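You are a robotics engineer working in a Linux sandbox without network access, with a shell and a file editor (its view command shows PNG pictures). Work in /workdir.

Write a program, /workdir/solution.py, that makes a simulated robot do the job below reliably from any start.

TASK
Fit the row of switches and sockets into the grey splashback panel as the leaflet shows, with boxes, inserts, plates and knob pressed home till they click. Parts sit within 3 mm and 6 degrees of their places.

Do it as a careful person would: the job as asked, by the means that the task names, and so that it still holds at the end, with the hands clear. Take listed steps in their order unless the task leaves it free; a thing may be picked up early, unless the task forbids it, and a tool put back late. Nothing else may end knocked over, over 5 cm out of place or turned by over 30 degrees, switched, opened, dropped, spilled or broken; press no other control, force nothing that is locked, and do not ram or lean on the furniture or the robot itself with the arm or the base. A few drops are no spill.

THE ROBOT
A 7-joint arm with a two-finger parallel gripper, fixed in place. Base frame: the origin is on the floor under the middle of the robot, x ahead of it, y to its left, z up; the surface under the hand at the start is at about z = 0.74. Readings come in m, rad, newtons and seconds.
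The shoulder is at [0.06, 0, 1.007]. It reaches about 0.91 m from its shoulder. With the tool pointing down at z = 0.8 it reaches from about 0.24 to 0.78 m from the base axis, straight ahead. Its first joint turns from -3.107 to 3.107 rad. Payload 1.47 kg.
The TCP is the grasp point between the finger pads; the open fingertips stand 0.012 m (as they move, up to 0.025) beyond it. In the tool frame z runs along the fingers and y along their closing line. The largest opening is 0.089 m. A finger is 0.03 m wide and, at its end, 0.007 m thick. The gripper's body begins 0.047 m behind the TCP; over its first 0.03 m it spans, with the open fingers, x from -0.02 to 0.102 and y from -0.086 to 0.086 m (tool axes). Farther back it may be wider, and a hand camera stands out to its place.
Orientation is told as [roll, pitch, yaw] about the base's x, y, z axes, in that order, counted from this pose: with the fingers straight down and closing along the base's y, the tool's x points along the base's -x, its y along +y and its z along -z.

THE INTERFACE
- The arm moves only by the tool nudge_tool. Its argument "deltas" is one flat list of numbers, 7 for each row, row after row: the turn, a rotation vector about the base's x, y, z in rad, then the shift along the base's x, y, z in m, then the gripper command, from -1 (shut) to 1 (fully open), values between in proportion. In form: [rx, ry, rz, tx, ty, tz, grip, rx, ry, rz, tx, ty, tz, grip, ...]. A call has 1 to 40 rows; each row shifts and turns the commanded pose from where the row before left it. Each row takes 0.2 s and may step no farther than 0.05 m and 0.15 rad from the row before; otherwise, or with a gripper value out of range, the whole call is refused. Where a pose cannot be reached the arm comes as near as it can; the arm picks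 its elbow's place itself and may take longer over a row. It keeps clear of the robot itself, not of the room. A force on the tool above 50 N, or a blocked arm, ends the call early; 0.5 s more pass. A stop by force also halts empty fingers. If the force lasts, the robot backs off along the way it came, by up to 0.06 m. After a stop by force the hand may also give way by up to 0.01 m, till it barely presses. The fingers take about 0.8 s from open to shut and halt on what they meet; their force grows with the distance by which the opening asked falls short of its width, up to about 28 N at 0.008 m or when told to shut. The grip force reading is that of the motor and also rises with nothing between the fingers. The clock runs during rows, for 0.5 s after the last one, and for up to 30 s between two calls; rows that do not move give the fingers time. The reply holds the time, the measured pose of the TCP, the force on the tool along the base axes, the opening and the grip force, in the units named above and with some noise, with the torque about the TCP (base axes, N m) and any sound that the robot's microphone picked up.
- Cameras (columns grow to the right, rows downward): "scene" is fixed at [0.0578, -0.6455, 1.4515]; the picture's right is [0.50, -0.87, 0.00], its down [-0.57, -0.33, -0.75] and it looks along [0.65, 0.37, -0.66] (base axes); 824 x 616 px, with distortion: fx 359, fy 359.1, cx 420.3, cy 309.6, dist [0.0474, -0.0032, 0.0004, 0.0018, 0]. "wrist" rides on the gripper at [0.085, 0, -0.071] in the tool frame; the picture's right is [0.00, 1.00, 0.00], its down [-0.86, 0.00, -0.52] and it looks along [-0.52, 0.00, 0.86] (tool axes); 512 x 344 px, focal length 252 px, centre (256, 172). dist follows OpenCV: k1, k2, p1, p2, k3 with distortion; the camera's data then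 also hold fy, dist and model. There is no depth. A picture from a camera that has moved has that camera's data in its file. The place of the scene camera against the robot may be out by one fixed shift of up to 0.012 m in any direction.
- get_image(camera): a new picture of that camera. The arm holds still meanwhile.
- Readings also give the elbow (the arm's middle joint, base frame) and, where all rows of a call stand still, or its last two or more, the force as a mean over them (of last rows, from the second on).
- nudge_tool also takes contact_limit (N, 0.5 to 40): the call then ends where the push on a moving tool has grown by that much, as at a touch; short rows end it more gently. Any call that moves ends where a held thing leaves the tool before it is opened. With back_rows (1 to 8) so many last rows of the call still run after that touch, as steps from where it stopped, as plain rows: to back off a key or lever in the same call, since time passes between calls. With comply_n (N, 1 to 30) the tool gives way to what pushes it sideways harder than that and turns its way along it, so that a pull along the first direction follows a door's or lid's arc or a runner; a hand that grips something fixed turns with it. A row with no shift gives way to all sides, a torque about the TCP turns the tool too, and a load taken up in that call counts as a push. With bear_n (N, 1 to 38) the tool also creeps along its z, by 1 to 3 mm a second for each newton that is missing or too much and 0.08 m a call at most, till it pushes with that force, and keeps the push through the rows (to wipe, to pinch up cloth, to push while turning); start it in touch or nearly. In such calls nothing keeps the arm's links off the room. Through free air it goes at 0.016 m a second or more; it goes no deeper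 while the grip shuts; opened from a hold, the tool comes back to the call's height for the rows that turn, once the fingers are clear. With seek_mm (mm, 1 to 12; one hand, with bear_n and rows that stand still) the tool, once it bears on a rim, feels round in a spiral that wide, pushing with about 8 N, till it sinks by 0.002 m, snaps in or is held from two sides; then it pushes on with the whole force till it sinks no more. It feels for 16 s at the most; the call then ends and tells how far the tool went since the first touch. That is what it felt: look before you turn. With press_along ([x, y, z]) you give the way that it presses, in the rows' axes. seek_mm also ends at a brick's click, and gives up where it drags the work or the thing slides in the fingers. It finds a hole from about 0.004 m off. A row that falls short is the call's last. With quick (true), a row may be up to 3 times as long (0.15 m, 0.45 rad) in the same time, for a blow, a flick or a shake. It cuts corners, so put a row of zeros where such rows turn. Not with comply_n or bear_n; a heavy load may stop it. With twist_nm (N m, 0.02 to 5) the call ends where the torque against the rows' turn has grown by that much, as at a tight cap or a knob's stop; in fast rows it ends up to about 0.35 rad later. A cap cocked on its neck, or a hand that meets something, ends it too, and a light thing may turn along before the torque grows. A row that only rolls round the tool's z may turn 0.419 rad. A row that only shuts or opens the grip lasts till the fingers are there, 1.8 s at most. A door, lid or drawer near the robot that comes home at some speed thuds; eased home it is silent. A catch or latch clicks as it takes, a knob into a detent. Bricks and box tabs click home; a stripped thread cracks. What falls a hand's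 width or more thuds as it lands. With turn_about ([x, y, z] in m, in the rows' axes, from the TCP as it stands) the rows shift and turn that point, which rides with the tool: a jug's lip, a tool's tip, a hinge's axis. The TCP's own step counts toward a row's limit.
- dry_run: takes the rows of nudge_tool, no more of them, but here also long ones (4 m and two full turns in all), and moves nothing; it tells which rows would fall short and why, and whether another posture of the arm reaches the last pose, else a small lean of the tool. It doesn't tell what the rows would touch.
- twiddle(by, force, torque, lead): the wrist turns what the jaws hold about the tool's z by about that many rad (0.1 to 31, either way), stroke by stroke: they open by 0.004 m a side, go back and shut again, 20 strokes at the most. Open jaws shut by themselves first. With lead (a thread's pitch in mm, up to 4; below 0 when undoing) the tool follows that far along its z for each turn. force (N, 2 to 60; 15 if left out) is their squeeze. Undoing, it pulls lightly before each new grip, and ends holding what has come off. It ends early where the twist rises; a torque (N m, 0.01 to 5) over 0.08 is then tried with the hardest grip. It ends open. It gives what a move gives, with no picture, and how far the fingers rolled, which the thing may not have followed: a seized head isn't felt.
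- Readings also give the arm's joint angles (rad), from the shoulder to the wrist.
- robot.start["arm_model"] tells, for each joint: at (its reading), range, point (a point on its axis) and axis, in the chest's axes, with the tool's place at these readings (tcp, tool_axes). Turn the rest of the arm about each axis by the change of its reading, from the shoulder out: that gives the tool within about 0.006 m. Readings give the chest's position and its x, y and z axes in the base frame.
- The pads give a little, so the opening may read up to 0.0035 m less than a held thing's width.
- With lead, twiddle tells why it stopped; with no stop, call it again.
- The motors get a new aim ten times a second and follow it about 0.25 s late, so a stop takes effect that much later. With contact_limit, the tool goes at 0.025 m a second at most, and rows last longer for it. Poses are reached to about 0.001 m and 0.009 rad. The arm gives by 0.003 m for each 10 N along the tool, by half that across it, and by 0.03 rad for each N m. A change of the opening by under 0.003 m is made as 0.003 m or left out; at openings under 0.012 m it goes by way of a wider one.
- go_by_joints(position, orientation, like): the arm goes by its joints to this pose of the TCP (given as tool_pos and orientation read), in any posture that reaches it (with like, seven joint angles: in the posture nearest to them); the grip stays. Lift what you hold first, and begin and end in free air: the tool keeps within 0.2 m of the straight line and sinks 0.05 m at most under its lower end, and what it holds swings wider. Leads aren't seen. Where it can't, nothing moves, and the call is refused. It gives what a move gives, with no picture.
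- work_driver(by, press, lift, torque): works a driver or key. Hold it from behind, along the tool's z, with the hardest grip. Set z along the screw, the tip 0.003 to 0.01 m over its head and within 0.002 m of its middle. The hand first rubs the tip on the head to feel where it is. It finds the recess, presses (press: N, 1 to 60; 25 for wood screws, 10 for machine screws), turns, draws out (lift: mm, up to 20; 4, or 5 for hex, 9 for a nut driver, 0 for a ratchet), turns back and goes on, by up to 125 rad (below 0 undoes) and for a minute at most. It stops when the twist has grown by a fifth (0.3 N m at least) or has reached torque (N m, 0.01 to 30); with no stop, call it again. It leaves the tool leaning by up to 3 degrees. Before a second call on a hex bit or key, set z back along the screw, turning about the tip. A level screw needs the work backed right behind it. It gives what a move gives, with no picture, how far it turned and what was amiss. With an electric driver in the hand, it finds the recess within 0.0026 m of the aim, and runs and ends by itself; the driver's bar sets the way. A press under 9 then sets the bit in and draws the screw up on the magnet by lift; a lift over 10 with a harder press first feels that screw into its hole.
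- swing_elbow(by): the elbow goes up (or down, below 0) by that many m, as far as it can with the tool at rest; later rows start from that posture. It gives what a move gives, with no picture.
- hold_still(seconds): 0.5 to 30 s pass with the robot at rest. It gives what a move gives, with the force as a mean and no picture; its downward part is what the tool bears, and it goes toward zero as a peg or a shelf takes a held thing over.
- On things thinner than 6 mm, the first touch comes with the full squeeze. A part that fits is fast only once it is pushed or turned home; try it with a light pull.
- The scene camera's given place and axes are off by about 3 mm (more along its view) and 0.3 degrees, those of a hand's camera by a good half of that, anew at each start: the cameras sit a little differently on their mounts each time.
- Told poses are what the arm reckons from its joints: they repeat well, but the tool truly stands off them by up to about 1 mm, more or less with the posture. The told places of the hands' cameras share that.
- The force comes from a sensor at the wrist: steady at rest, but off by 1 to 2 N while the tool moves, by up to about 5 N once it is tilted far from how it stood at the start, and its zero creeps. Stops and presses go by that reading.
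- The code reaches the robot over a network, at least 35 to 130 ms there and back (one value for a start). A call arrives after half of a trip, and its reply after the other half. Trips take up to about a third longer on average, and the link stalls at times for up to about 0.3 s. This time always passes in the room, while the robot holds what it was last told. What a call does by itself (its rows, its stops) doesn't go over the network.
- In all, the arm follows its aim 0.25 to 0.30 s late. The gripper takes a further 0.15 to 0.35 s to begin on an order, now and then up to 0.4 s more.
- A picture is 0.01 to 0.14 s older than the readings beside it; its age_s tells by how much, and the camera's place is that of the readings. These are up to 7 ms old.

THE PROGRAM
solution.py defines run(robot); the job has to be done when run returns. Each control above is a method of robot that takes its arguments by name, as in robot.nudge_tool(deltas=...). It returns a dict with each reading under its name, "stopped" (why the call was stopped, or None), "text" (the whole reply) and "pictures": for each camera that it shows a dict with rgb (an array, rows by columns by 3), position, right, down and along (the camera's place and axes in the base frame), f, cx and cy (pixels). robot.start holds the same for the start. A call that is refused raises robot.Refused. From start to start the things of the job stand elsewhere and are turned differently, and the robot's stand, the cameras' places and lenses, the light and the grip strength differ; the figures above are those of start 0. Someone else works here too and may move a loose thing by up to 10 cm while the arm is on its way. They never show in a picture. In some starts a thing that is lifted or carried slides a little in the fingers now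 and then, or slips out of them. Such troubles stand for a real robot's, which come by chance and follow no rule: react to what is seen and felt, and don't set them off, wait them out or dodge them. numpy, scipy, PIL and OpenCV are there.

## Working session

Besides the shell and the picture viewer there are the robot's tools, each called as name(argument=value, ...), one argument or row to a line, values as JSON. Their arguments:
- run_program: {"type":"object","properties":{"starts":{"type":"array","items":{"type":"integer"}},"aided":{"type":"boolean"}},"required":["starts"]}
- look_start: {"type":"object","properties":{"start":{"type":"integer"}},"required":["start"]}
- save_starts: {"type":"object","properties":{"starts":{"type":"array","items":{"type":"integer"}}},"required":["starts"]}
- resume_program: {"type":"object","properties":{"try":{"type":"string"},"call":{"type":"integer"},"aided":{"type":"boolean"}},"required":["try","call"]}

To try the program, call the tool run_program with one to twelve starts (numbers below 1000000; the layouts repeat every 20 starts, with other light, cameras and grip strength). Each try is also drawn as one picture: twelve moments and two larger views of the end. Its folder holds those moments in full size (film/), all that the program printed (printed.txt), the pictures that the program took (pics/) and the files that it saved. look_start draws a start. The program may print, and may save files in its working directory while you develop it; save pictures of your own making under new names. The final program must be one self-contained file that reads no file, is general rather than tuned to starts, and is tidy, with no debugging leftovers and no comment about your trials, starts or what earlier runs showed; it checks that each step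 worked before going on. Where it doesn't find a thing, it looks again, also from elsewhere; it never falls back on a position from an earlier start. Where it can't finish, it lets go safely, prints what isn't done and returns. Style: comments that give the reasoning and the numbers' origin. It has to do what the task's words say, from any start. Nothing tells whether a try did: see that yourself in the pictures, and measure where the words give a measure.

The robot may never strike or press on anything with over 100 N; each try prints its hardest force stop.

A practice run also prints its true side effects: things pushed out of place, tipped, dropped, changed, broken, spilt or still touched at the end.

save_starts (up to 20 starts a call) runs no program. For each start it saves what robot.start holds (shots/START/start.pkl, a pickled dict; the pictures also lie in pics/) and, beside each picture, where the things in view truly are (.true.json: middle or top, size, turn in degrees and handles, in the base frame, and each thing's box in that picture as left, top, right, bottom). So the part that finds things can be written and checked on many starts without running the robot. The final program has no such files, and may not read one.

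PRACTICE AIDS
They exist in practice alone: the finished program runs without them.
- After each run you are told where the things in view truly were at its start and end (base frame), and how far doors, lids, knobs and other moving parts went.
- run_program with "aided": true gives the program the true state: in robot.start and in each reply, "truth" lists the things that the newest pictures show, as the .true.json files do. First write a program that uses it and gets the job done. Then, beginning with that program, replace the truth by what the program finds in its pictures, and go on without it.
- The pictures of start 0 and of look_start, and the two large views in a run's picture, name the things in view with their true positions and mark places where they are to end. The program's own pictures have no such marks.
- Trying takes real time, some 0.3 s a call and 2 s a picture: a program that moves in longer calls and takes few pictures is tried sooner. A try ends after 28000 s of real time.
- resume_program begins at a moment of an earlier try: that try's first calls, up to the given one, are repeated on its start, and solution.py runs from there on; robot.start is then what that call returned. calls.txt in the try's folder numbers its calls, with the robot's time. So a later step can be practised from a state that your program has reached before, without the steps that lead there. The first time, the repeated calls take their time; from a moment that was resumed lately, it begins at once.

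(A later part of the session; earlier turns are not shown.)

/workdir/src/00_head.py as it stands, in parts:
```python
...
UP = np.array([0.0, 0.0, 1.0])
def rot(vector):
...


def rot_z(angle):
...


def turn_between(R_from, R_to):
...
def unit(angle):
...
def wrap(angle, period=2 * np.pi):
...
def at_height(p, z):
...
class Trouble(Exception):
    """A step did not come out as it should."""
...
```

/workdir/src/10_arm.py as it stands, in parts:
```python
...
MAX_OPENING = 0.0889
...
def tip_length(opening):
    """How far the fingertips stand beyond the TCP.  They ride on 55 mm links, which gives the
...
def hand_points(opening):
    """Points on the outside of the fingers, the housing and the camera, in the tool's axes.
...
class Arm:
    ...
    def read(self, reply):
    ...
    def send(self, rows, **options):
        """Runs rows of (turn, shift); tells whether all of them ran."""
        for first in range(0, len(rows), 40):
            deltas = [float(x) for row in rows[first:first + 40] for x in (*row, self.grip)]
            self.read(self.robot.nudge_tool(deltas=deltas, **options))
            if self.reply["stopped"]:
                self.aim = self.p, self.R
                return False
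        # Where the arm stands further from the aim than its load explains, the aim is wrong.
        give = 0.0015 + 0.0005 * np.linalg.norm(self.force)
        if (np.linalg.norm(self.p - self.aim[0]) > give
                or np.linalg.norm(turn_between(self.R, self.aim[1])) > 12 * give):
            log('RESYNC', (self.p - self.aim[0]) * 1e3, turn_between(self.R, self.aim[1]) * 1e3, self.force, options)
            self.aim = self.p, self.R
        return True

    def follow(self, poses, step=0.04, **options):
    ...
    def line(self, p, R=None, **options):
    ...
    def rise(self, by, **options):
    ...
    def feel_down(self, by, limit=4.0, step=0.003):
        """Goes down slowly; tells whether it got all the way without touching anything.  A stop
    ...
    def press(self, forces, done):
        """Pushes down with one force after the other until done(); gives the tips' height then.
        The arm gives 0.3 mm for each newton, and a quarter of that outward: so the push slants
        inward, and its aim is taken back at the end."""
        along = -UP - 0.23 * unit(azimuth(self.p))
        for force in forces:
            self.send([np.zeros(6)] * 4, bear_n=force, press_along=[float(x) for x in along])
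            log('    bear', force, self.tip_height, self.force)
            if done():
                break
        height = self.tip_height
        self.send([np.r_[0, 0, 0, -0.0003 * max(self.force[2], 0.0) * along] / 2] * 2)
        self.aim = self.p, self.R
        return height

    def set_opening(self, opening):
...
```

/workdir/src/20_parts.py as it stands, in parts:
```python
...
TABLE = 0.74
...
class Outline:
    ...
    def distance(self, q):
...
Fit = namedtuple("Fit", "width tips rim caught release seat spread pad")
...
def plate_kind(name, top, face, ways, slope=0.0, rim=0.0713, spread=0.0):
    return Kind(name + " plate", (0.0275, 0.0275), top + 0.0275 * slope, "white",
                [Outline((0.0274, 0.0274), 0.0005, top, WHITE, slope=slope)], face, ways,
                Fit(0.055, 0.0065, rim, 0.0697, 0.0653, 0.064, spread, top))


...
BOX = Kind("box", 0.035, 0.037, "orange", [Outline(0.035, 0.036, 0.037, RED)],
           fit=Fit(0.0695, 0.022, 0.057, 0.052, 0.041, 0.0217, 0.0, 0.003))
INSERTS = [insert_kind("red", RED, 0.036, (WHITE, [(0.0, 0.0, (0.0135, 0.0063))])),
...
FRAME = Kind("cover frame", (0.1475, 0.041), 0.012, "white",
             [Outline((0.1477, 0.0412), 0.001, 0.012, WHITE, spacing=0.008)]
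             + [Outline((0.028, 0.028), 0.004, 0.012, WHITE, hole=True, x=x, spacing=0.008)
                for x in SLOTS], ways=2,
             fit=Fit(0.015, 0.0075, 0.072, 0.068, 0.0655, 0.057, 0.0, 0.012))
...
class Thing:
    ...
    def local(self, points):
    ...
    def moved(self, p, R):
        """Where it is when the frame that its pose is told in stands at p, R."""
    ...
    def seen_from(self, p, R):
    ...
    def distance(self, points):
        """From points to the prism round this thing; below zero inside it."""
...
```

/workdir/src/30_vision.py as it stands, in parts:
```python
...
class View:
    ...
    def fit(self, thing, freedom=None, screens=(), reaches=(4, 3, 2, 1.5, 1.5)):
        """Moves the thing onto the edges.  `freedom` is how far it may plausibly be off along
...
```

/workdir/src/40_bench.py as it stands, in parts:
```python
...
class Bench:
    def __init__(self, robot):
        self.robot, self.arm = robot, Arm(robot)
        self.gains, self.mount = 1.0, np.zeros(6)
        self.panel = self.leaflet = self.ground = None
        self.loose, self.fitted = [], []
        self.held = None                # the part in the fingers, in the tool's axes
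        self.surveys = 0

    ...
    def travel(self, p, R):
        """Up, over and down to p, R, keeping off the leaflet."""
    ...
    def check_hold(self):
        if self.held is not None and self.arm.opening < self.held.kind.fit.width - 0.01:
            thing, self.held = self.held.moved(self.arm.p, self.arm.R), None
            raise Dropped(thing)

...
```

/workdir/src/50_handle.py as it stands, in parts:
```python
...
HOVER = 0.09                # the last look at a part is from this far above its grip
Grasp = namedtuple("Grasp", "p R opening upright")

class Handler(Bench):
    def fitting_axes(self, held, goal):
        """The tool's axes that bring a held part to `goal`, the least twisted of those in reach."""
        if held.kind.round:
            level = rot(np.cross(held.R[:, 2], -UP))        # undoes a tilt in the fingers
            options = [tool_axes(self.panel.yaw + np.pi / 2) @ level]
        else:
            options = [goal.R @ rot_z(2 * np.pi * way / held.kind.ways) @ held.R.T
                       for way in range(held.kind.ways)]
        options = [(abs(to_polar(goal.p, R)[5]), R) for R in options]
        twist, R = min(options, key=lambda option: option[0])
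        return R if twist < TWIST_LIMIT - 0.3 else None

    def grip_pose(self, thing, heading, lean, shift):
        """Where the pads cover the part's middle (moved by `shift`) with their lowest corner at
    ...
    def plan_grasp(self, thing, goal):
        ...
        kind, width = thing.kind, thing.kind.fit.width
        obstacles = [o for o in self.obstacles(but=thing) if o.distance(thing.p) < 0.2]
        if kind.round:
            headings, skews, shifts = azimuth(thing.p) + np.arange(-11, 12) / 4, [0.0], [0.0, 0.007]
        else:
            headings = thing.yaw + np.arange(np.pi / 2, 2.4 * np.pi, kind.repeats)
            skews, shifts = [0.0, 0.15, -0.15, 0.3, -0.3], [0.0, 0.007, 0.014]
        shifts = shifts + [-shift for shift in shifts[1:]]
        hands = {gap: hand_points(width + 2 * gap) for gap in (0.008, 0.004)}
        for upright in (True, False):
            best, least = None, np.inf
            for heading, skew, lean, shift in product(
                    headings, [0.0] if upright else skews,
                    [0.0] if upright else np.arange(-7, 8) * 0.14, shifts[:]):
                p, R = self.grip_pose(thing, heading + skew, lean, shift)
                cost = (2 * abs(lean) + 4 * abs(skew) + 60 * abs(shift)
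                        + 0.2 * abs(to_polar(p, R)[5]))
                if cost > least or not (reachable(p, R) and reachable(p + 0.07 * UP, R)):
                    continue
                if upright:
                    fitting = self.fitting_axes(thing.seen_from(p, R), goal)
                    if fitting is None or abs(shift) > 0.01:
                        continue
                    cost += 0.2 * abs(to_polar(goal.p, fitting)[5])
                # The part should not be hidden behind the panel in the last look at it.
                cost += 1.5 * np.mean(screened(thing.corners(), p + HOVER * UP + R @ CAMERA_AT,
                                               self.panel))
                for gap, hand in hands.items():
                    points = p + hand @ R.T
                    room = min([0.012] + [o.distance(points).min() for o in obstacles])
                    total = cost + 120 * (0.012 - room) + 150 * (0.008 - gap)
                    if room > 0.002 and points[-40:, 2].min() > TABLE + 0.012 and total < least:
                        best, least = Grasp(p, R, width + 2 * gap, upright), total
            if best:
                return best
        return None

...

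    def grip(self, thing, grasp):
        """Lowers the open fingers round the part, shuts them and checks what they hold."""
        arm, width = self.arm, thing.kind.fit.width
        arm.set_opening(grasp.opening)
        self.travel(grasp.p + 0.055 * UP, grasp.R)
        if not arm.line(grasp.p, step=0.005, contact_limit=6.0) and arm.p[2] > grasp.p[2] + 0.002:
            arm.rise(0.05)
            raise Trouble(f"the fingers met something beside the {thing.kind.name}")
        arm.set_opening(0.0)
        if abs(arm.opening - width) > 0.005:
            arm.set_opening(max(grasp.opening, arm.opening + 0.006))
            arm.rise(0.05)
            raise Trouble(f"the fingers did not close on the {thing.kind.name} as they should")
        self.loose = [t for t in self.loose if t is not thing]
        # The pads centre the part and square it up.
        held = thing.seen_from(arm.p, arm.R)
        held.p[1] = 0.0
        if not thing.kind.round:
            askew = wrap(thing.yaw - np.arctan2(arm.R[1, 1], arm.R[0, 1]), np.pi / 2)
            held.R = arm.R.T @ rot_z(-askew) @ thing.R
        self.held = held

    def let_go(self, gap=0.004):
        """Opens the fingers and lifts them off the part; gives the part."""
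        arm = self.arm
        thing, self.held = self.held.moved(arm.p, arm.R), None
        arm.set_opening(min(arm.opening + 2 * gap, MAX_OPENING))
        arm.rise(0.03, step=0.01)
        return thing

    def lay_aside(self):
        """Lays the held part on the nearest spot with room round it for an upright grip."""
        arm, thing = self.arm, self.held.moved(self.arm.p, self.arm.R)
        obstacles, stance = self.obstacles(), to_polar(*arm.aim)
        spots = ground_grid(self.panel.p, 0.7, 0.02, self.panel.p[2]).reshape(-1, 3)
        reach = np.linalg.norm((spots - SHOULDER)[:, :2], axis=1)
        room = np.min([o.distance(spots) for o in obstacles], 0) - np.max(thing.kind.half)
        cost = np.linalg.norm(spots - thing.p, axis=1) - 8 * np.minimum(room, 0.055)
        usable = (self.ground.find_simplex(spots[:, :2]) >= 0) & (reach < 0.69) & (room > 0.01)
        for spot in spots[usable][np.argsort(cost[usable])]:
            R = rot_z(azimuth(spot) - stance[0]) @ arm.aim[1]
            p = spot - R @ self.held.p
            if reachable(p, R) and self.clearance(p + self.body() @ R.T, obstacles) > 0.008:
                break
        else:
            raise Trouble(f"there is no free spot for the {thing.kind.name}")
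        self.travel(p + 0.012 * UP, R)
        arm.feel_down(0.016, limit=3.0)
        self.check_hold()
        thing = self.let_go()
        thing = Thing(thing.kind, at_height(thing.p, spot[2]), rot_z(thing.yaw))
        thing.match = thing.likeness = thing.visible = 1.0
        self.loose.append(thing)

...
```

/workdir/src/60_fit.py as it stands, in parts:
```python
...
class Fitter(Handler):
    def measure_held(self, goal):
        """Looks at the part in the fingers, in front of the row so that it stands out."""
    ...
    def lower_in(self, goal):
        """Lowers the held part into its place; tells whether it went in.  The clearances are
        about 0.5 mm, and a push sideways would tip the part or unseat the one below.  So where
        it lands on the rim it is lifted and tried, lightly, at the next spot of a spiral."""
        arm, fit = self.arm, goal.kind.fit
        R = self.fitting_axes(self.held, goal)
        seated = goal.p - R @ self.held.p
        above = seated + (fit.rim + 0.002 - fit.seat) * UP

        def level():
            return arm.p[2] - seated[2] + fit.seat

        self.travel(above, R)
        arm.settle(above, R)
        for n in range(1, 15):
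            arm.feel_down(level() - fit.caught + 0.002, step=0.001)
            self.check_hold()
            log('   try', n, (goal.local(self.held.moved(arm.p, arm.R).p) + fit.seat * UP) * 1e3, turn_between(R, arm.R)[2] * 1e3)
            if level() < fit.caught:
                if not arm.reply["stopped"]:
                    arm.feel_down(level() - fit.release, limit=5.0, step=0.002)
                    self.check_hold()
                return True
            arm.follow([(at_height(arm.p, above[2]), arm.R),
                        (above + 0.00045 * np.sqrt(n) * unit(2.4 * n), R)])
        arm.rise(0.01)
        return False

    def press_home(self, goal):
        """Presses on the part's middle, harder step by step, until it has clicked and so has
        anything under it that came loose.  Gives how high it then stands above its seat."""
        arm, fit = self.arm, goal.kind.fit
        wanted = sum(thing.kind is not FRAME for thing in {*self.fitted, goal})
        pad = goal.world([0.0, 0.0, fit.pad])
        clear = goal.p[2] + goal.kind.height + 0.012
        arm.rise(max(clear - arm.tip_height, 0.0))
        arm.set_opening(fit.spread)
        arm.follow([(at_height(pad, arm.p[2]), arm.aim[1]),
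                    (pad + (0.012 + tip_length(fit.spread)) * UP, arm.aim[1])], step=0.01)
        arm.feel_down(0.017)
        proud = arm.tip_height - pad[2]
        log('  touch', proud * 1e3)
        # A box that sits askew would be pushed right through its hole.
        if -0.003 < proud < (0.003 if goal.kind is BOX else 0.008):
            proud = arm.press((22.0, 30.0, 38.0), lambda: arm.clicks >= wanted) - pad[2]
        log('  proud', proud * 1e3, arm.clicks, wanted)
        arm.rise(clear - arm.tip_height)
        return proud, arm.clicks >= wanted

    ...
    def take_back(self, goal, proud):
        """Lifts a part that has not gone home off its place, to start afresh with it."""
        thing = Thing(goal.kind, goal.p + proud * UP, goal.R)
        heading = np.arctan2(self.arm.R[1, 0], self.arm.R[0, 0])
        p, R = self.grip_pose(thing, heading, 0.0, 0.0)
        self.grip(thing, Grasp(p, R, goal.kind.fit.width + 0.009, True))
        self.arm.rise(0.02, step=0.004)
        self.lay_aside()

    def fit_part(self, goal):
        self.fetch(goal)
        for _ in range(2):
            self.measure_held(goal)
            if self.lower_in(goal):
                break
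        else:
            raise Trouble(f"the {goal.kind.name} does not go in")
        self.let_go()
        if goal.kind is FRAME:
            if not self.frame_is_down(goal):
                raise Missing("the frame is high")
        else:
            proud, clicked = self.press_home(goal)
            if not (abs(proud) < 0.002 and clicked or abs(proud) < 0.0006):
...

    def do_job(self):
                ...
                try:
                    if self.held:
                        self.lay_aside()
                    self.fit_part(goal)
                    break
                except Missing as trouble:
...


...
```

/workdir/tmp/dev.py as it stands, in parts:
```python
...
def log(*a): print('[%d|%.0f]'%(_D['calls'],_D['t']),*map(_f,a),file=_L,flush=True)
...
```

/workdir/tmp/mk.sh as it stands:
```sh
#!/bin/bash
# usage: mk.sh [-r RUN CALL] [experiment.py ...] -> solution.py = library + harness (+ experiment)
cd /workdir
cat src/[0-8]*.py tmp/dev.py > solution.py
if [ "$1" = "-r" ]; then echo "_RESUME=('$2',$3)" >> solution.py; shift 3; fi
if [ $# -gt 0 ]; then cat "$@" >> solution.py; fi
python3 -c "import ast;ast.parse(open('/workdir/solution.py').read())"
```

```bash
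cd /workdir && python3 - <<'EOF'
def sub(f,a,b):
    s=open(f).read(); assert s.count(a)==1,(f,a,s.count(a)); open(f,'w').write(s.replace(a,b))
# parts
sub('src/20_parts.py','''           fit=Fit(0.0695, 0.022, 0.057, 0.052, 0.041, 0.0217, 0.0, 0.003))''',
'''           fit=Fit(0.0695, 0.022, 0.057, 0.025, 0.023, 0.0217, 0.0, 0.003))
# Held by its rim a box swings at a touch, and let fall askew it can slip right through its hole.
# So it is fitted from inside: fingertips on its floor, knuckles spread against its mouth.  These
# are the openings with which the fingers go in, at which they halt, and that is asked of them.
BOX_ENTRY, BOX_HOLD, BOX_SPREAD = 0.024, 0.0325, 0.04''')
sub('src/20_parts.py','Fit(0.055, 0.0065, rim, 0.0697, 0.0653','Fit(0.055, 0.0065, rim, 0.0672, 0.0653')
# bench
sub('src/40_bench.py','''        self.held = None                # the part in the fingers, in the tool's axes
''','''        self.held = None                # the part in the fingers, in the tool's axes,
        self.hold = 0.0                 # and the opening at which they halted on it
''')
sub('src/40_bench.py','''self.arm.opening < self.held.kind.fit.width - 0.01:''','''abs(self.arm.opening - self.hold) > 0.0055:''')
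# handle
sub('src/50_handle.py','''Grasp = namedtuple("Grasp", "p R opening upright")''','''Grasp = namedtuple("Grasp", "p R opening upright inside")''')
sub('src/50_handle.py','''        if held.kind.round:
            level = rot(np.cross(held.R[:, 2], -UP))        # undoes a tilt in the fingers''','''        if held.kind.round:
            level = rot(np.cross(held.R[:, 2], -UP))        # undoes a tilt in the fingers''')
sub('src/50_handle.py','''        hands = {gap: hand_points(width + 2 * gap) for gap in (0.008, 0.004)}
        for upright in (True, False):
            best, least = None, np.inf
            for heading, skew, lean, shift in product(
                    headings, [0.0] if upright else skews,
                    [0.0] if upright else np.arange(-7, 8) * 0.14, shifts[:]):
                p, R = self.grip_pose(thing, heading + skew, lean, shift)
''','''        for upright in (True, False):
            best, least, inside = None, np.inf, upright and kind is BOX
            openings = [BOX_ENTRY] if inside else [width + 0.016, width + 0.008]
            hands = [hand_points(BOX_HOLD if inside else opening) for opening in openings]
            for heading, skew, lean, shift in product(
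                    headings, [0.0] if upright else skews,
                    [0.0] if upright else np.arange(-7, 8) * 0.14, [0.0] if inside else shifts):
                p, R = self.grip_pose(thing, heading + skew, lean, shift)
                if inside:
                    p = thing.p + (kind.fit.pad + tip_length(BOX_ENTRY)) * UP
''')
sub('src/50_handle.py','''                for gap, hand in hands.items():
                    points = p + hand @ R.T
                    room = min([0.012] + [o.distance(points).min() for o in obstacles])
                    total = cost + 120 * (0.012 - room) + 150 * (0.008 - gap)
                    if room > 0.002 and points[-40:, 2].min() > TABLE + 0.012 and total < least:
                        best, least = Grasp(p, R, width + 2 * gap, upright), total
''','''                for opening, hand in zip(openings, hands):
                    points = p + hand @ R.T
                    room = min([0.012] + [o.distance(points).min() for o in obstacles])
                    total = cost + 120 * (0.012 - room) + 75 * (openings[0] - opening)
                    if room > 0.002 and points[-40:, 2].min() > TABLE + 0.012 and total < least:
                        best, least = Grasp(p, R, opening, upright, inside), total
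''')
s=open('src/50_handle.py').read()
a=s.index('    def grip(self'); b=s.index('    def lay_aside')
s=s[:a]+'''    def grip(self, thing, grasp):
        """Lowers the fingers round or into the part, moves them onto it and checks the hold."""
        arm, name = self.arm, thing.kind.name
        width, asked = (BOX_HOLD, BOX_SPREAD) if grasp.inside else (thing.kind.fit.width, 0.0)
        arm.set_opening(grasp.opening)
        self.travel(grasp.p + 0.055 * UP, grasp.R)
        if arm.line(grasp.p + 0.003 * grasp.inside * UP, step=0.005, contact_limit=6.0):
            if grasp.inside:
                arm.feel_down(0.006, step=0.002)
        if arm.p[2] > grasp.p[2] + 0.002:
            arm.rise(0.05)
            raise Trouble(f"the fingers met something on their way to the {name}")
        arm.set_opening(asked)
        if abs(arm.opening - width) > 0.005:
            arm.set_opening(grasp.opening if grasp.inside else max(grasp.opening, arm.opening + 0.006))
            arm.rise(0.05)
            raise Trouble(f"the fingers did not take the {name} as they should")
        self.loose = [t for t in self.loose if t is not thing]
        # The fingers centre the part and square it up.
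        held = thing.seen_from(arm.p, arm.R)
        held.p[1] = 0.0
        if grasp.inside:
            held.p[0] = 0.0
        if not thing.kind.round:
            askew = wrap(thing.yaw - np.arctan2(arm.R[1, 1], arm.R[0, 1]), np.pi / 2)
            held.R = arm.R.T @ rot_z(-askew) @ thing.R
        self.held, self.hold = held, arm.opening

    def let_go(self):
        """Takes the fingers off the part and lifts them; gives the part."""
        arm = self.arm
        thing, self.held = self.held.moved(arm.p, arm.R), None
        inside = thing.kind is BOX and self.hold < 0.05
        arm.set_opening(BOX_ENTRY if inside else min(arm.opening + 0.008, MAX_OPENING))
        arm.rise(0.045 if inside else 0.03, step=0.01)
        return thing

'''+s[b:]
open('src/50_handle.py','w').write(s)

s=open('src/60_fit.py').read()
a=s.index('        for n in range(1, 15):'); b=s.index('    def press_home')
s=s[:a]+'''        for n in range(1, 21):
            # After a touch the arm aims at where it was pushed to: going on follows a chamfer.
            before = np.inf
            while fit.release + 0.001 < level() < before - 0.0007:
                before = level()
                if before > fit.rim - 0.008:
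                    arm.feel_down(before - max(fit.release, fit.rim - 0.01), step=0.001)
                else:
                    arm.feel_down(before - fit.release, limit=5.0, step=0.002)
                self.check_hold()
                log('   try', n, (goal.local(self.held.moved(arm.p, arm.R).p) + fit.seat * UP) * 1e3, turn_between(R, arm.R)[2] * 1e3)
            if level() < fit.caught:
                return True
            arm.follow([(at_height(arm.p, above[2]), arm.R),
                        (above + 0.0004 * np.sqrt(n) * unit(2.4 * n), R)], step=0.01)
        arm.rise(0.01)
        return False

'''+s[b:]
s=s.replace('''        arm.rise(max(clear - arm.tip_height, 0.0))
        arm.set_opening(fit.spread)
        arm.follow([(at_height(pad, arm.p[2]), arm.aim[1]),
                    (pad + (0.012 + tip_length(fit.spread)) * UP, arm.aim[1])], step=0.01)
        arm.feel_down(0.017)
''','''        if goal.kind is not BOX:        # in a box the fingertips are on the floor already
            self.let_go()
            arm.rise(max(clear - arm.tip_height, 0.0))
            arm.set_opening(fit.spread)
            arm.follow([(at_height(pad, arm.p[2]), arm.aim[1]),
                        (pad + (0.012 + tip_length(fit.spread)) * UP, arm.aim[1])], step=0.01)
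        arm.feel_down(0.017, step=0.001 if self.held else 0.003)
''')
s=s.replace('''        arm.rise(clear - arm.tip_height)
        return proud''','''        if self.held:
            self.let_go()
        arm.rise(max(clear - arm.tip_height, 0.0))
        return proud''')
s=s.replace('''            self.measure_held(goal)
            if self.lower_in(goal):''','''            if goal.kind is not BOX:
                self.measure_held(goal)
            if self.lower_in(goal):''')
s=s.replace('''        self.let_go()
        if goal.kind is FRAME:
''','''        if goal.kind is FRAME:
            self.let_go()
''')
s=s.replace("Grasp(p, R, goal.kind.fit.width + 0.009, True)","Grasp(p, R, goal.kind.fit.width + 0.009, True, False)")
open('src/60_fit.py','w').write(s)
sub('src/10_arm.py','''        The arm gives 0.3 mm for each newton, and a quarter of that outward: so the push slants
        inward, and its aim is taken back at the end."""''','''        The arm gives up to 0.55 mm for each newton, and a quarter of that outward: so the push
        slants inward, and its aim is taken back at the end."""''')
sub('src/10_arm.py','-0.0003 * max(self.force[2], 0.0) * along] / 2] * 2)','-0.00055 * max(self.force[2], 0.0) * along] / 3] * 3)')
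sub('src/10_arm.py','''            log('RESYNC', ''','''            'bear_n' in options or log('RESYNC', ''')
EOF
tmp/mk.sh
```

```text
(no output)
```

run_program(
  starts=[121,122,123,126],
  aided=true,
)

```text
start 121: the program ran to its end; ended at 809 s after 459 calls; force stops 0; side effects: none; picture: runs/031_start121/film.png
truly, at the start (base frame, m): cover frame middle [0.412, 0.21, 0.746], turned -49.0 degrees; flush box middle [0.472, 0.493, 0.758], turned 139.0 degrees; flush box middle [0.121, 0.448, 0.758], turned 28.0 degrees; flush box middle [0.286, 0.511, 0.758], turned -76.0 degrees; flush box middle [0.166, 0.556, 0.758], turned 8.0 degrees; red light switch insert middle [0.594, 0.368, 0.758], turned 33.0 degrees; blue dimmer insert middle [0.552, 0.053, 0.766], turned -146.0 degrees; black socket insert middle [0.661, 0.156, 0.758], turned 3.0 degrees; green aerial insert middle [0.683, -0.056, 0.758], turned -44.0 degrees; rocker plate middle [0.719, 0.268, 0.748], turned 106.0 degrees; dimmer plate middle [0.36, 0.602, 0.746], turned -25.0 degrees; socket plate middle [0.901, 0.075, 0.748], turned -131.0 degrees; aerial plate middle [0.273, 0.679, 0.748], turned -81.0 degrees; dimmer knob middle [0.749, -0.119, 0.747], turned 155.0 degrees
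truly, at the end (base frame, m): cover frame middle [0.487, 0.317, 0.803], turned -45.0 degrees; blue dimmer insert middle [0.461, 0.342, 0.801], turned -135.0 degrees; black socket insert middle [0.512, 0.292, 0.793], turned -45.0 degrees; rocker plate middle [0.411, 0.392, 0.812], turned -45.0 degrees; dimmer plate middle [0.461, 0.342, 0.81], turned -45.0 degrees; socket plate middle [0.512, 0.292, 0.812], turned -45.0 degrees; aerial plate middle [0.562, 0.241, 0.812], turned -45.0 degrees; dimmer knob middle [0.461, 0.342, 0.824], turned -151.0 degrees; leaflet middle [0.636, 0.58, 0.873], turned -47.0 degrees
the fingers did not take the green insert as they should

start 122: the program ran to its end; ended at 764 s after 563 calls; force stops 0; side effects: row box1 is still touched; picture: runs/031_start122/film.png
truly, at the start (base frame, m): cover frame middle [0.377, 0.16, 0.746], turned -39.0 degrees; flush box middle [0.219, 0.317, 0.758], turned -40.0 degrees; flush box middle [0.117, 0.376, 0.758], turned -49.0 degrees; flush box middle [0.264, 0.405, 0.758], turned 141.0 degrees; flush box middle [0.176, 0.46, 0.758], turned -25.0 degrees; red light switch insert middle [0.541, -0.053, 0.758], turned 103.0 degrees; blue dimmer insert middle [0.769, -0.045, 0.766], turned 70.0 degrees; black socket insert middle [0.651, 0.287, 0.758], turned 133.0 degrees; green aerial insert middle [0.704, -0.144, 0.758], turned 64.0 degrees; rocker plate middle [0.677, 0.022, 0.748], turned 154.0 degrees; dimmer plate middle [0.258, 0.684, 0.746], turned -119.0 degrees; socket plate middle [0.609, 0.127, 0.748], turned 0.0 degrees; aerial plate middle [0.263, 0.563, 0.748], turned -65.0 degrees; dimmer knob middle [0.718, 0.127, 0.747], turned 150.0 degrees
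truly, at the end (base frame, m): cover frame middle [0.377, 0.16, 0.746], turned -39.0 degrees; flush box middle [0.455, 0.285, 1.031], turned -76.0 degrees; flush box middle [0.375, 0.357, 0.782], turned -94.0 degrees; flush box middle [0.264, 0.405, 0.758], turned 141.0 degrees; flush box middle [0.176, 0.46, 0.758], turned -25.0 degrees; red light switch insert middle [0.541, -0.053, 0.758], turned 103.0 degrees; blue dimmer insert middle [0.769, -0.045, 0.766], turned 70.0 degrees; black socket insert middle [0.651, 0.287, 0.758], turned 133.0 degrees; green aerial insert middle [0.704, -0.144, 0.758], turned 64.0 degrees; rocker plate middle [0.677, 0.022, 0.748], turned 154.0 degrees; dimmer plate middle [0.258, 0.684, 0.746], turned -119.0 degrees; socket plate middle [0.609, 0.127, 0.748], turned 0.0 degrees; aerial plate middle [0.263, 0.563, 0.748], turned -65.0 degrees; dimmer knob middle [0.718, 0.127, 0.747], turned 150.0 degrees; leaflet middle [0.69, 0.492, 0.873], turned -42.0 degrees
the fingers met something on their way to the box
the box does not go in
the box does not go in
the box does not go in
the box does not go in
the box does not go in

start 123: the program ran to its end; ended at 725 s after 403 calls; force stops 0; side effects: none; picture: runs/031_start123/film.png
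truly, at the start (base frame, m): cover frame middle [0.306, 0.281, 0.746], turned -47.0 degrees; flush box middle [0.141, 0.434, 0.758], turned -90.0 degrees; flush box middle [0.002, 0.585, 0.758], turned 70.0 degrees; flush box middle [0.466, 0.51, 0.758], turned 39.0 degrees; flush box middle [0.241, 0.59, 0.758], turned -12.0 degrees; red light switch insert middle [0.662, -0.072, 0.758], turned 21.0 degrees; blue dimmer insert middle [0.508, 0.109, 0.766], turned -76.0 degrees; black socket insert middle [0.64, 0.169, 0.758], turned 170.0 degrees; green aerial insert middle [0.588, 0.03, 0.758], turned -33.0 degrees; rocker plate middle [0.641, 0.336, 0.748], turned 172.0 degrees; dimmer plate middle [0.389, 0.571, 0.746], turned 13.0 degrees; socket plate middle [0.788, 0.319, 0.748], turned -166.0 degrees; aerial plate middle [0.332, 0.661, 0.748], turned 28.0 degrees; dimmer knob middle [0.727, 0.012, 0.747], turned -178.0 degrees
truly, at the end (base frame, m): cover frame middle [0.452, 0.352, 0.803], turned -45.0 degrees; red light switch insert middle [0.376, 0.427, 0.793], turned 135.0 degrees; blue dimmer insert middle [0.426, 0.377, 0.801], turned -46.0 degrees; rocker plate middle [0.376, 0.427, 0.812], turned -45.0 degrees; dimmer plate middle [0.426, 0.377, 0.81], turned -45.0 degrees; socket plate middle [0.476, 0.327, 0.812], turned 135.0 degrees; aerial plate middle [0.526, 0.277, 0.812], turned -45.0 degrees; dimmer knob middle [0.426, 0.377, 0.824], turned -134.0 degrees; leaflet middle [0.619, 0.603, 0.873], turned -49.0 degrees

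start 126: the program ran to its end; ended at 453 s after 246 calls; force stops 0; side effects: none; picture: runs/031_start126/film.png
truly, at the start (base frame, m): cover frame middle [0.399, 0.234, 0.746], turned -49.0 degrees; flush box middle [0.192, 0.384, 0.758], turned -128.0 degrees; flush box middle [0.077, 0.542, 0.758], turned 150.0 degrees; flush box middle [0.168, 0.591, 0.758], turned 35.0 degrees; flush box middle [0.277, 0.619, 0.758], turned -140.0 degrees; red light switch insert middle [0.622, 0.406, 0.758], turned -164.0 degrees; blue dimmer insert middle [0.597, 0.056, 0.766], turned -124.0 degrees; black socket insert middle [0.645, 0.156, 0.758], turned 150.0 degrees; green aerial insert middle [0.696, -0.003, 0.758], turned -27.0 degrees; rocker plate middle [0.838, 0.084, 0.748], turned -105.0 degrees; dimmer plate middle [0.37, 0.515, 0.746], turned -120.0 degrees; socket plate middle [0.748, 0.19, 0.748], turned -54.0 degrees; aerial plate middle [0.243, 0.467, 0.748], turned 5.0 degrees; dimmer knob middle [0.777, -0.096, 0.747], turned -150.0 degrees
truly, at the end (base frame, m): cover frame middle [0.486, 0.317, 0.803], turned -45.0 degrees; red light switch insert middle [0.411, 0.392, 0.793], turned 135.0 degrees; blue dimmer insert middle [0.461, 0.342, 0.801], turned -45.0 degrees; black socket insert middle [0.512, 0.292, 0.793], turned 135.0 degrees; green aerial insert middle [0.562, 0.241, 0.793], turned -45.0 degrees; rocker plate middle [0.838, 0.084, 0.748], turned -105.0 degrees; dimmer plate middle [0.37, 0.515, 0.746], turned -120.0 degrees; socket plate middle [0.748, 0.19, 0.748], turned -54.0 degrees; aerial plate middle [0.243, 0.467, 0.748], turned 5.0 degrees; dimmer knob middle [0.777, -0.096, 0.747], turned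 -150.0 degrees; leaflet middle [0.698, 0.577, 0.873], turned -41.0 degrees
the frame is high
```

```bash
cd /workdir; tmp/L 031_start122 . 150 | sed -n 3,75p
```

```text
[41|74] SNAP 41 fit_part box
[43|83] approach #18 box score 0.98 true-est [ 0.7 -0.4 -0.5] yaw 0.0 tilt 0 r 0.38 lean 0.00 twist -0.00 open 24 upright 5.3s
[48|97]   grip 30.7 F [0.1 0.1 0.1] q [ 1.3  0.1  0.1  2.6 -0.   0.4  0. ]
[52|106]    try 1 [-0.1  0.1 48.4] 2.5785
[53|109]    try 1 [-0.5 -0.6 24.5] 1.5860
[54|110]    try 1 [-0.6 -0.3 24.3] 1.5835
[54|110]   lower True [-0.6 -0.3  2.6] F [-0.6 -0.4  4.1]
[55|111]   touch 3.0661
[55|111]   proud 3.0661 0 1
[58|115]   pressed true-est [ 0.  -0.1  1.8] yaw 0.0 tilt 0
[62|122] TROUBLE in grip the fingers met something on their way to the box
[62|122] PRINT the fingers met something on their way to the box
[62|122] SNAP 62 fit_part box
[65|125] approach #19 box score 0.98 true-est [ 0.  -0.  -0.5] yaw 0.0 tilt 0 r 0.35 lean 0.00 twist 0.00 open 24 upright 3.6s
[70|140]   grip 32.0 F [0.1 0.3 0.3] q [ 1.1  0.1  0.   2.7 -0.   0.4  0. ]
[73|145]    try 1 [ 0.3 -0.  59.6] -4.4165
[75|147]    try 2 [-0.8 -0.1 60. ] 4.5695
[77|149]    try 3 [ 0.3 -0.4 60. ] -4.4145
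[79|152]    try 4 [-0.2 -0.2 60. ] 2.5855
[81|154]    try 5 [-0.2  0.1 60.1] -5.4305
[83|156]    try 6 [ 0.3 -0.3 59.7] 2.5895
[85|158]    try 7 [-0.1 -0.2 59.8] 2.5775
[87|161]    try 8 [ 0.   0.  59.8] 2.5795
[89|163]    try 9 [ 0.1  0.2 59.8] -5.4205
[91|166]    try 10 [-0.7  0.2 60. ] 4.5725
[93|168]    try 11 [ 0.5 -0.6 59.8] -4.3995
[95|170]    try 12 [ 0.3  0.4 59.8] 2.5785
[97|172]    try 13 [-0.5 -0.6 59.9] 4.5765
[99|175]    try 14 [ 0.2  0.2 59.9] -4.4225
[101|177]    try 15 [-0.1  0.5 60.2] -4.4225
[103|179]    try 16 [ 0.4 -0.9 59.7] 2.5920
[105|182]    try 17 [-0.   1.1 59.9] 2.5900
[107|184]    try 18 [-1.  -0.5 59.9] 2.5720
[109|186]    try 19 [ 0.5 -0.4 59.8] -4.4225
[111|188]    try 20 [ 0.5  1.  60.3] -4.4235
[113|192]   lower False [-0.2 -1.1 46.5] F [-0.2  0.6 -0.5]
[117|196]    try 1 [ 0.5 -0.9 59.6] 2.5960
[119|198]    try 2 [-0.2 -0.9 59.5] 2.5795
[121|201]    try 3 [-0.1 -0.2 59.6] -2.4225
[123|203]    try 4 [ 0.   0.1 59.6] -2.4235
[125|205]    try 5 [ 0.   0.4 59.7] -0.4205
[127|208]    try 6 [ 0.1  0.  59.5] -0.4125
[129|210]    try 7 [-0.3  0.1 59.6] -0.4215
[131|212]    try 8 [ 0.3 -0.5 59.7] -0.4155
[133|214]    try 9 [ 0.2  0.4 59.9] -0.4205
[135|217]    try 10 [-0.3 -0.3 59.9] -0.4205
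[137|219]    try 11 [ 0.4 -0.4 59.2] -2.4155
[139|221]    try 12 [-0.2  1.1 60.2] 8.5655
[141|223]    try 13 [-0.5 -1.  59.4] -1.4265
[143|226]    try 14 [ 0.6  0.3 60. ] -0.4155
[145|228]    try 15 [ 0.   0.6 59.9] -0.4155
[147|230]    try 16 [ 0.2 -1.1 59.7] -0.4310
[149|232]    try 17 [-0.   0.7 59.9] -0.4145
[151|235]    try 18 [-0.7 -0.3 59.6] -2.4115
[153|237]    try 19 [ 0.8 -0.4 59.7] -0.4175
[155|240]    try 20 [-0.1  1.1 60. ] -0.4380
[157|241]   lower False [-0.8 -1.8 47.2] F [-0.1  0.4 -0.3]
[157|241] PRINT the box does not go in
[161|249]   laid aside at [-227.1 -168.5    0. ]
[161|249] SNAP 161 fit_part box
[164|252] approach #20 box score 0.98 true-est [ 0.1 -0.8 -0.5] yaw 0.0 tilt 0 r 0.34 lean 0.00 twist -0.00 open 24 upright 4.1s
[169|267]   grip 32.0 F [-0.3  0.1 -0.1] q [ 1.   0.   0.2  2.7 -0.   0.4 -0. ]
[172|272]    try 1 [ 0.2 -0.3 60.2] 1.5835
[174|275]    try 2 [ 0.   0.4 60. ] -0.4215
[176|277]    try 3 [-0.5 -0.8 60. ] -0.4215
[178|280]    try 4 [-0.3 -0.2 60.2] 1.5885
[180|282]    try 5 [-0.3 -0.  60.2] 1.5925
[182|284]    try 6 [ 0.3  0.2 60.3] -6.4380
[184|287]    try 7 [ 0.2  0.7 60.3] 2.5835
[186|289]    try 8 [-0.3 -0.8 60. ] 2.5810
[188|291]    try 9 [ 0.6  0.  60. ] -5.4155
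[190|293]    try 10 [-0.1  0.4 60.4] 3.6090
[192|296]    try 11 [-0.2  0.1 60.2] 0.5900
```

```bash
cd /workdir && tmp/L 031_start126 . 150 | awk '/fit_part cover/{f=1} f' | head -14; for s in 121 123 126; do echo == $s; tmp/L 031_start$s 'try|SNAP|RESYNC|pop|touch|proud|frame end|STOP' 110 | awk '/SNAP/{printf "\n%s %s:",$5,$6; next} /try/{gsub(/[\[\]]/," "); printf " %s(%s,%s,%s)",$3,$4,$5,$6; next} /RESYNC/{printf " RESYNC"; next} /touch|proud/{printf " %s %.1f",$2,$3; next} {$1=""; printf " |%s",$0}'; echo; done
```

```text
[220|409] SNAP 220 fit_part cover frame
[225|417] approach #31 cover frame score 0.97 true-est [-0.8 -0.4 -0.1] yaw 0.1 tilt 0 r 0.41 lean 0.00 twist 0.11 open 31 upright 10.4s
[229|427]   grip 15.2 F [-1.1  0.4  0.3] q [ 0.2  0.2  0.4  2.5 -0.1  0.5 -0. ]
[231|429]   match 0.8519 0.8519
[231|429]   held #32 True shift [ 0.1 -0.2 -0.1] turn [-1.9 -4.8 -1.1] true-est [-1.  -0.9  0.1] yaw 0.2 tilt 0 open 15.2
[235|435]    try 1 [-0.1  0.3 66. ] 1.9718
[235|435]   lower True [-0.1  0.3  9. ] F [-0.9  0.3 -0.3]
[240|443] frame end 3.7998
[242|448] frame end 3.2998
[243|449] PRINT the frame is high
[246|453] leaflet est-true [  0.6 -21.7  -3.1] yaw 0.1113
[246|453] final cover frame true-est [-1.4 -0.7 -0.1] yaw 0.3 tilt 0 [0.797, 0.809]
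[246|453] final rocker plate true-est [518.4  85.4 -63.7] yaw -59.7 tilt 0 [0.74, 0.755]
[246|453] final dimmer plate true-est [-188.2   56.2  -64.4] yaw 15.3 tilt 0 [0.74, 0.752]
== 121

box : 1(0.1,0.,46.4) 1(0.1,-0.,23.1) touch 1.9 proud 0.6 RESYNC
box : 1(-0.3,-0.4,46.4) 1(0.1,-0.4,24.) touch 1.9 proud 0.6 RESYNC
box : 1(0.2,-0.7,46.3) 1(0.4,-0.3,23.9) touch 2.1 proud 0.4 RESYNC
box : 1(0.1,-0.2,46.5) 1(0.2,-0.3,23.1) touch 1.9 proud 0.7 RESYNC
red insert: 1(-0.1,-0.5,48.8) 1(0.1,-0.,36.) touch 1.1 proud -0.1 RESYNC
blue insert: 1(0.4,0.2,48.4) 1(0.3,-0.5,36.) touch 1.5 proud -0.0 RESYNC
black insert: 1(0.4,-1.,49.) 1(0.4,-0.3,36.6) touch 1.3 proud 0.1 RESYNC
green insert:
green insert: 1(-0.1,-0.4,48.8) 1(-0.1,-0.,36.3) touch 1.4 proud -0.1 RESYNC
cover frame: 1(0.1,0.,65.4) | frame end 0.1004 | frame end 0.2000
rocker plate: 1(-0.,-0.3,65.9) touch 1.5 proud -0.2 RESYNC
dimmer plate: 1(-0.4,0.3,70.) 1(-0.3,0.2,69.8) 2(0.2,-0.1,70.5) 2(0.1,0.2,65.1) touch 1.6 proud -0.5 | STOPPED nudge_tool stopped in row 1: the held thing left the tool; the commanded pose is now the mea
socket plate: 1(0.2,0.2,69.7) 1(0.2,0.2,69.7) 2(-0.2,0.2,69.6) 2(-0.1,0.3,69.6) 3(0.4,-0.,69.4) 3(0.1,-0.,69.4) 4(0.2,0.1,69.4) 4(0.2,0.2,69.4) 5(-0.3,-0.5,69.4) 5(-0.3,-0.5,69.4) 6(0.3,-0.,69.7) 6(0.2,0.,69.7) 7(-0.1,0.2,69.6) 7(-0.1,0.3,69.5) 8(0.,-0.6,69.4) 8(0.2,-0.7,69.4) 9(0.1,0.1,69.6) 9(-0.,0.1,69.6) 10(-0.3,-0.3,69.6) 10(-0.1,-0.,69.6) 11(0.3,0.1,69.7) 11(0.4,0.1,69.7) 12(-0.2,0.1,69.6) 12(-0.1,0.1,69.6) 13(-0.3,-0.5,69.3) 13(-0.3,-0.5,69.3) 14(0.3,0.2,69.8) 14(0.3,0.2,69.8) 15(-0.4,0.,69.4) 15(-0.4,0.,69.3) 16(0.3,-0.1,69.5) 16(0.3,-0.4,69.5) 17(-0.,0.2,69.7) 17(0.1,0.2,69.7) 18(-0.4,0.,69.5) 18(-0.5,0.,69.5) 19(0.3,-0.2,69.5) 19(0.2,-0.2,69.4) 20(-0.4,0.7,73.7) 1(0.2,-0.4,64.6) touch 1.7 proud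 0.3 RESYNC
aerial plate: 1(0.4,0.4,66.3) touch 1.5 proud 0.0 RESYNC
knob : 1(0.1,-0.1,78.5) touch 1.4 proud -0.3 RESYNC
== 123

box : 1(0.4,-0.3,47.6) 1(-0.,-0.,23.3) touch 2.4 proud 0.8
box : 1(0.4,-0.,47.3) 1(-0.2,0.1,23.2) touch 2.4 proud 1.0
box : 1(-0.6,0.4,46.1) 1(-0.4,0.4,23.6) touch 2.1 proud 0.6
box : 1(-0.,0.2,46.9) 1(-0.3,0.2,23.3) touch 2.2 proud 0.6
red insert: 1(0.6,0.6,48.7) 1(0.,-0.1,37.1) touch 1.5 proud 0.1 RESYNC
blue insert: 1(1.1,0.,49.1) 1(0.1,-0.1,36.) touch 1.5 proud 0.3 RESYNC
black insert: 1(-0.9,0.1,49.4) 1(-0.8,-0.2,36.7) touch 1.6 proud 0.0 RESYNC
green insert: 1(0.1,-0.1,49.8) 1(-0.2,-0.1,36.4) touch 1.3 proud 0.1 RESYNC
cover frame: 1(0.,0.1,65.5) | frame end 0.4002 | frame end 0.4000
rocker plate: 1(-0.3,0.2,69.3) 1(0.1,-0.1,69.1) 2(-0.6,0.1,69.2) 2(-0.6,0.1,69.2) 3(0.4,-0.4,68.9) 3(0.5,-0.5,68.9) 4(-0.3,0.2,69.1) 4(-0.3,0.1,69.1) 5(-0.1,0.,69.1) 5(-0.1,-0.,69.1) 6(0.2,0.2,69.9) 6(0.1,-0.1,69.4) 7(-0.7,0.2,69.4) 7(-0.7,0.2,69.2) 8(0.2,-0.6,69.1) 8(0.2,-0.6,69.1) 9(1.2,1.3,70.7) 9(1.2,1.3,70.7) 10(-0.6,-0.5,68.9) 10(-0.6,-0.9,68.9) 11(0.3,-0.3,65.7) touch 2.2 proud 0.3 RESYNC
dimmer plate: 1(-0.1,-0.6,69.7) 1(-0.2,-0.5,64.9) touch 1.4 proud 0.2 RESYNC
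socket plate: 1(0.1,0.2,65.5) touch 1.5 proud 0.1 RESYNC
aerial plate: 1(0.2,-0.2,69.5) 1(0.,-0.1,66.2) touch 1.4 proud 0.1 RESYNC
knob : 1(0.2,-0.1,78.) touch 1.5 proud 0.1 RESYNC
== 126

box : 1(0.,0.3,47.8) 1(0.3,0.2,22.9) touch 2.0 proud 0.7 RESYNC
box : 1(-0.1,0.1,47.7) 1(-0.1,-0.1,23.) touch 2.1 proud 0.7
box : 1(0.8,-0.5,47.2) 1(0.7,-0.3,22.8) touch 1.9 proud 0.6
box : 1(0.1,0.1,54.1) 1(0.1,0.1,54.1) 2(-0.2,-0.3,54.1) 2(-0.2,-0.3,54.1) 3(0.4,-0.,46.9) 3(0.4,0.4,23.4) touch 2.2 proud 0.8 RESYNC
red insert: 1(0.1,-0.3,48.4) 1(0.1,-0.4,36.5) touch 1.4 proud 0.1 RESYNC
blue insert: 1(-0.2,-0.4,48.1) 1(-0.2,-0.4,36.6) touch 1.9 proud 0.1 RESYNC
black insert: 1(-0.2,-0.1,48.7) 1(0.1,0.2,37.2) touch 1.5 proud -0.1 RESYNC
green insert: 1(-0.4,0.3,49.2) 1(-0.3,0.,36.5) touch 1.6 proud 0.1 RESYNC
cover frame: 1(-0.1,0.3,66.) | frame end 3.7998 | frame end 3.2998
```

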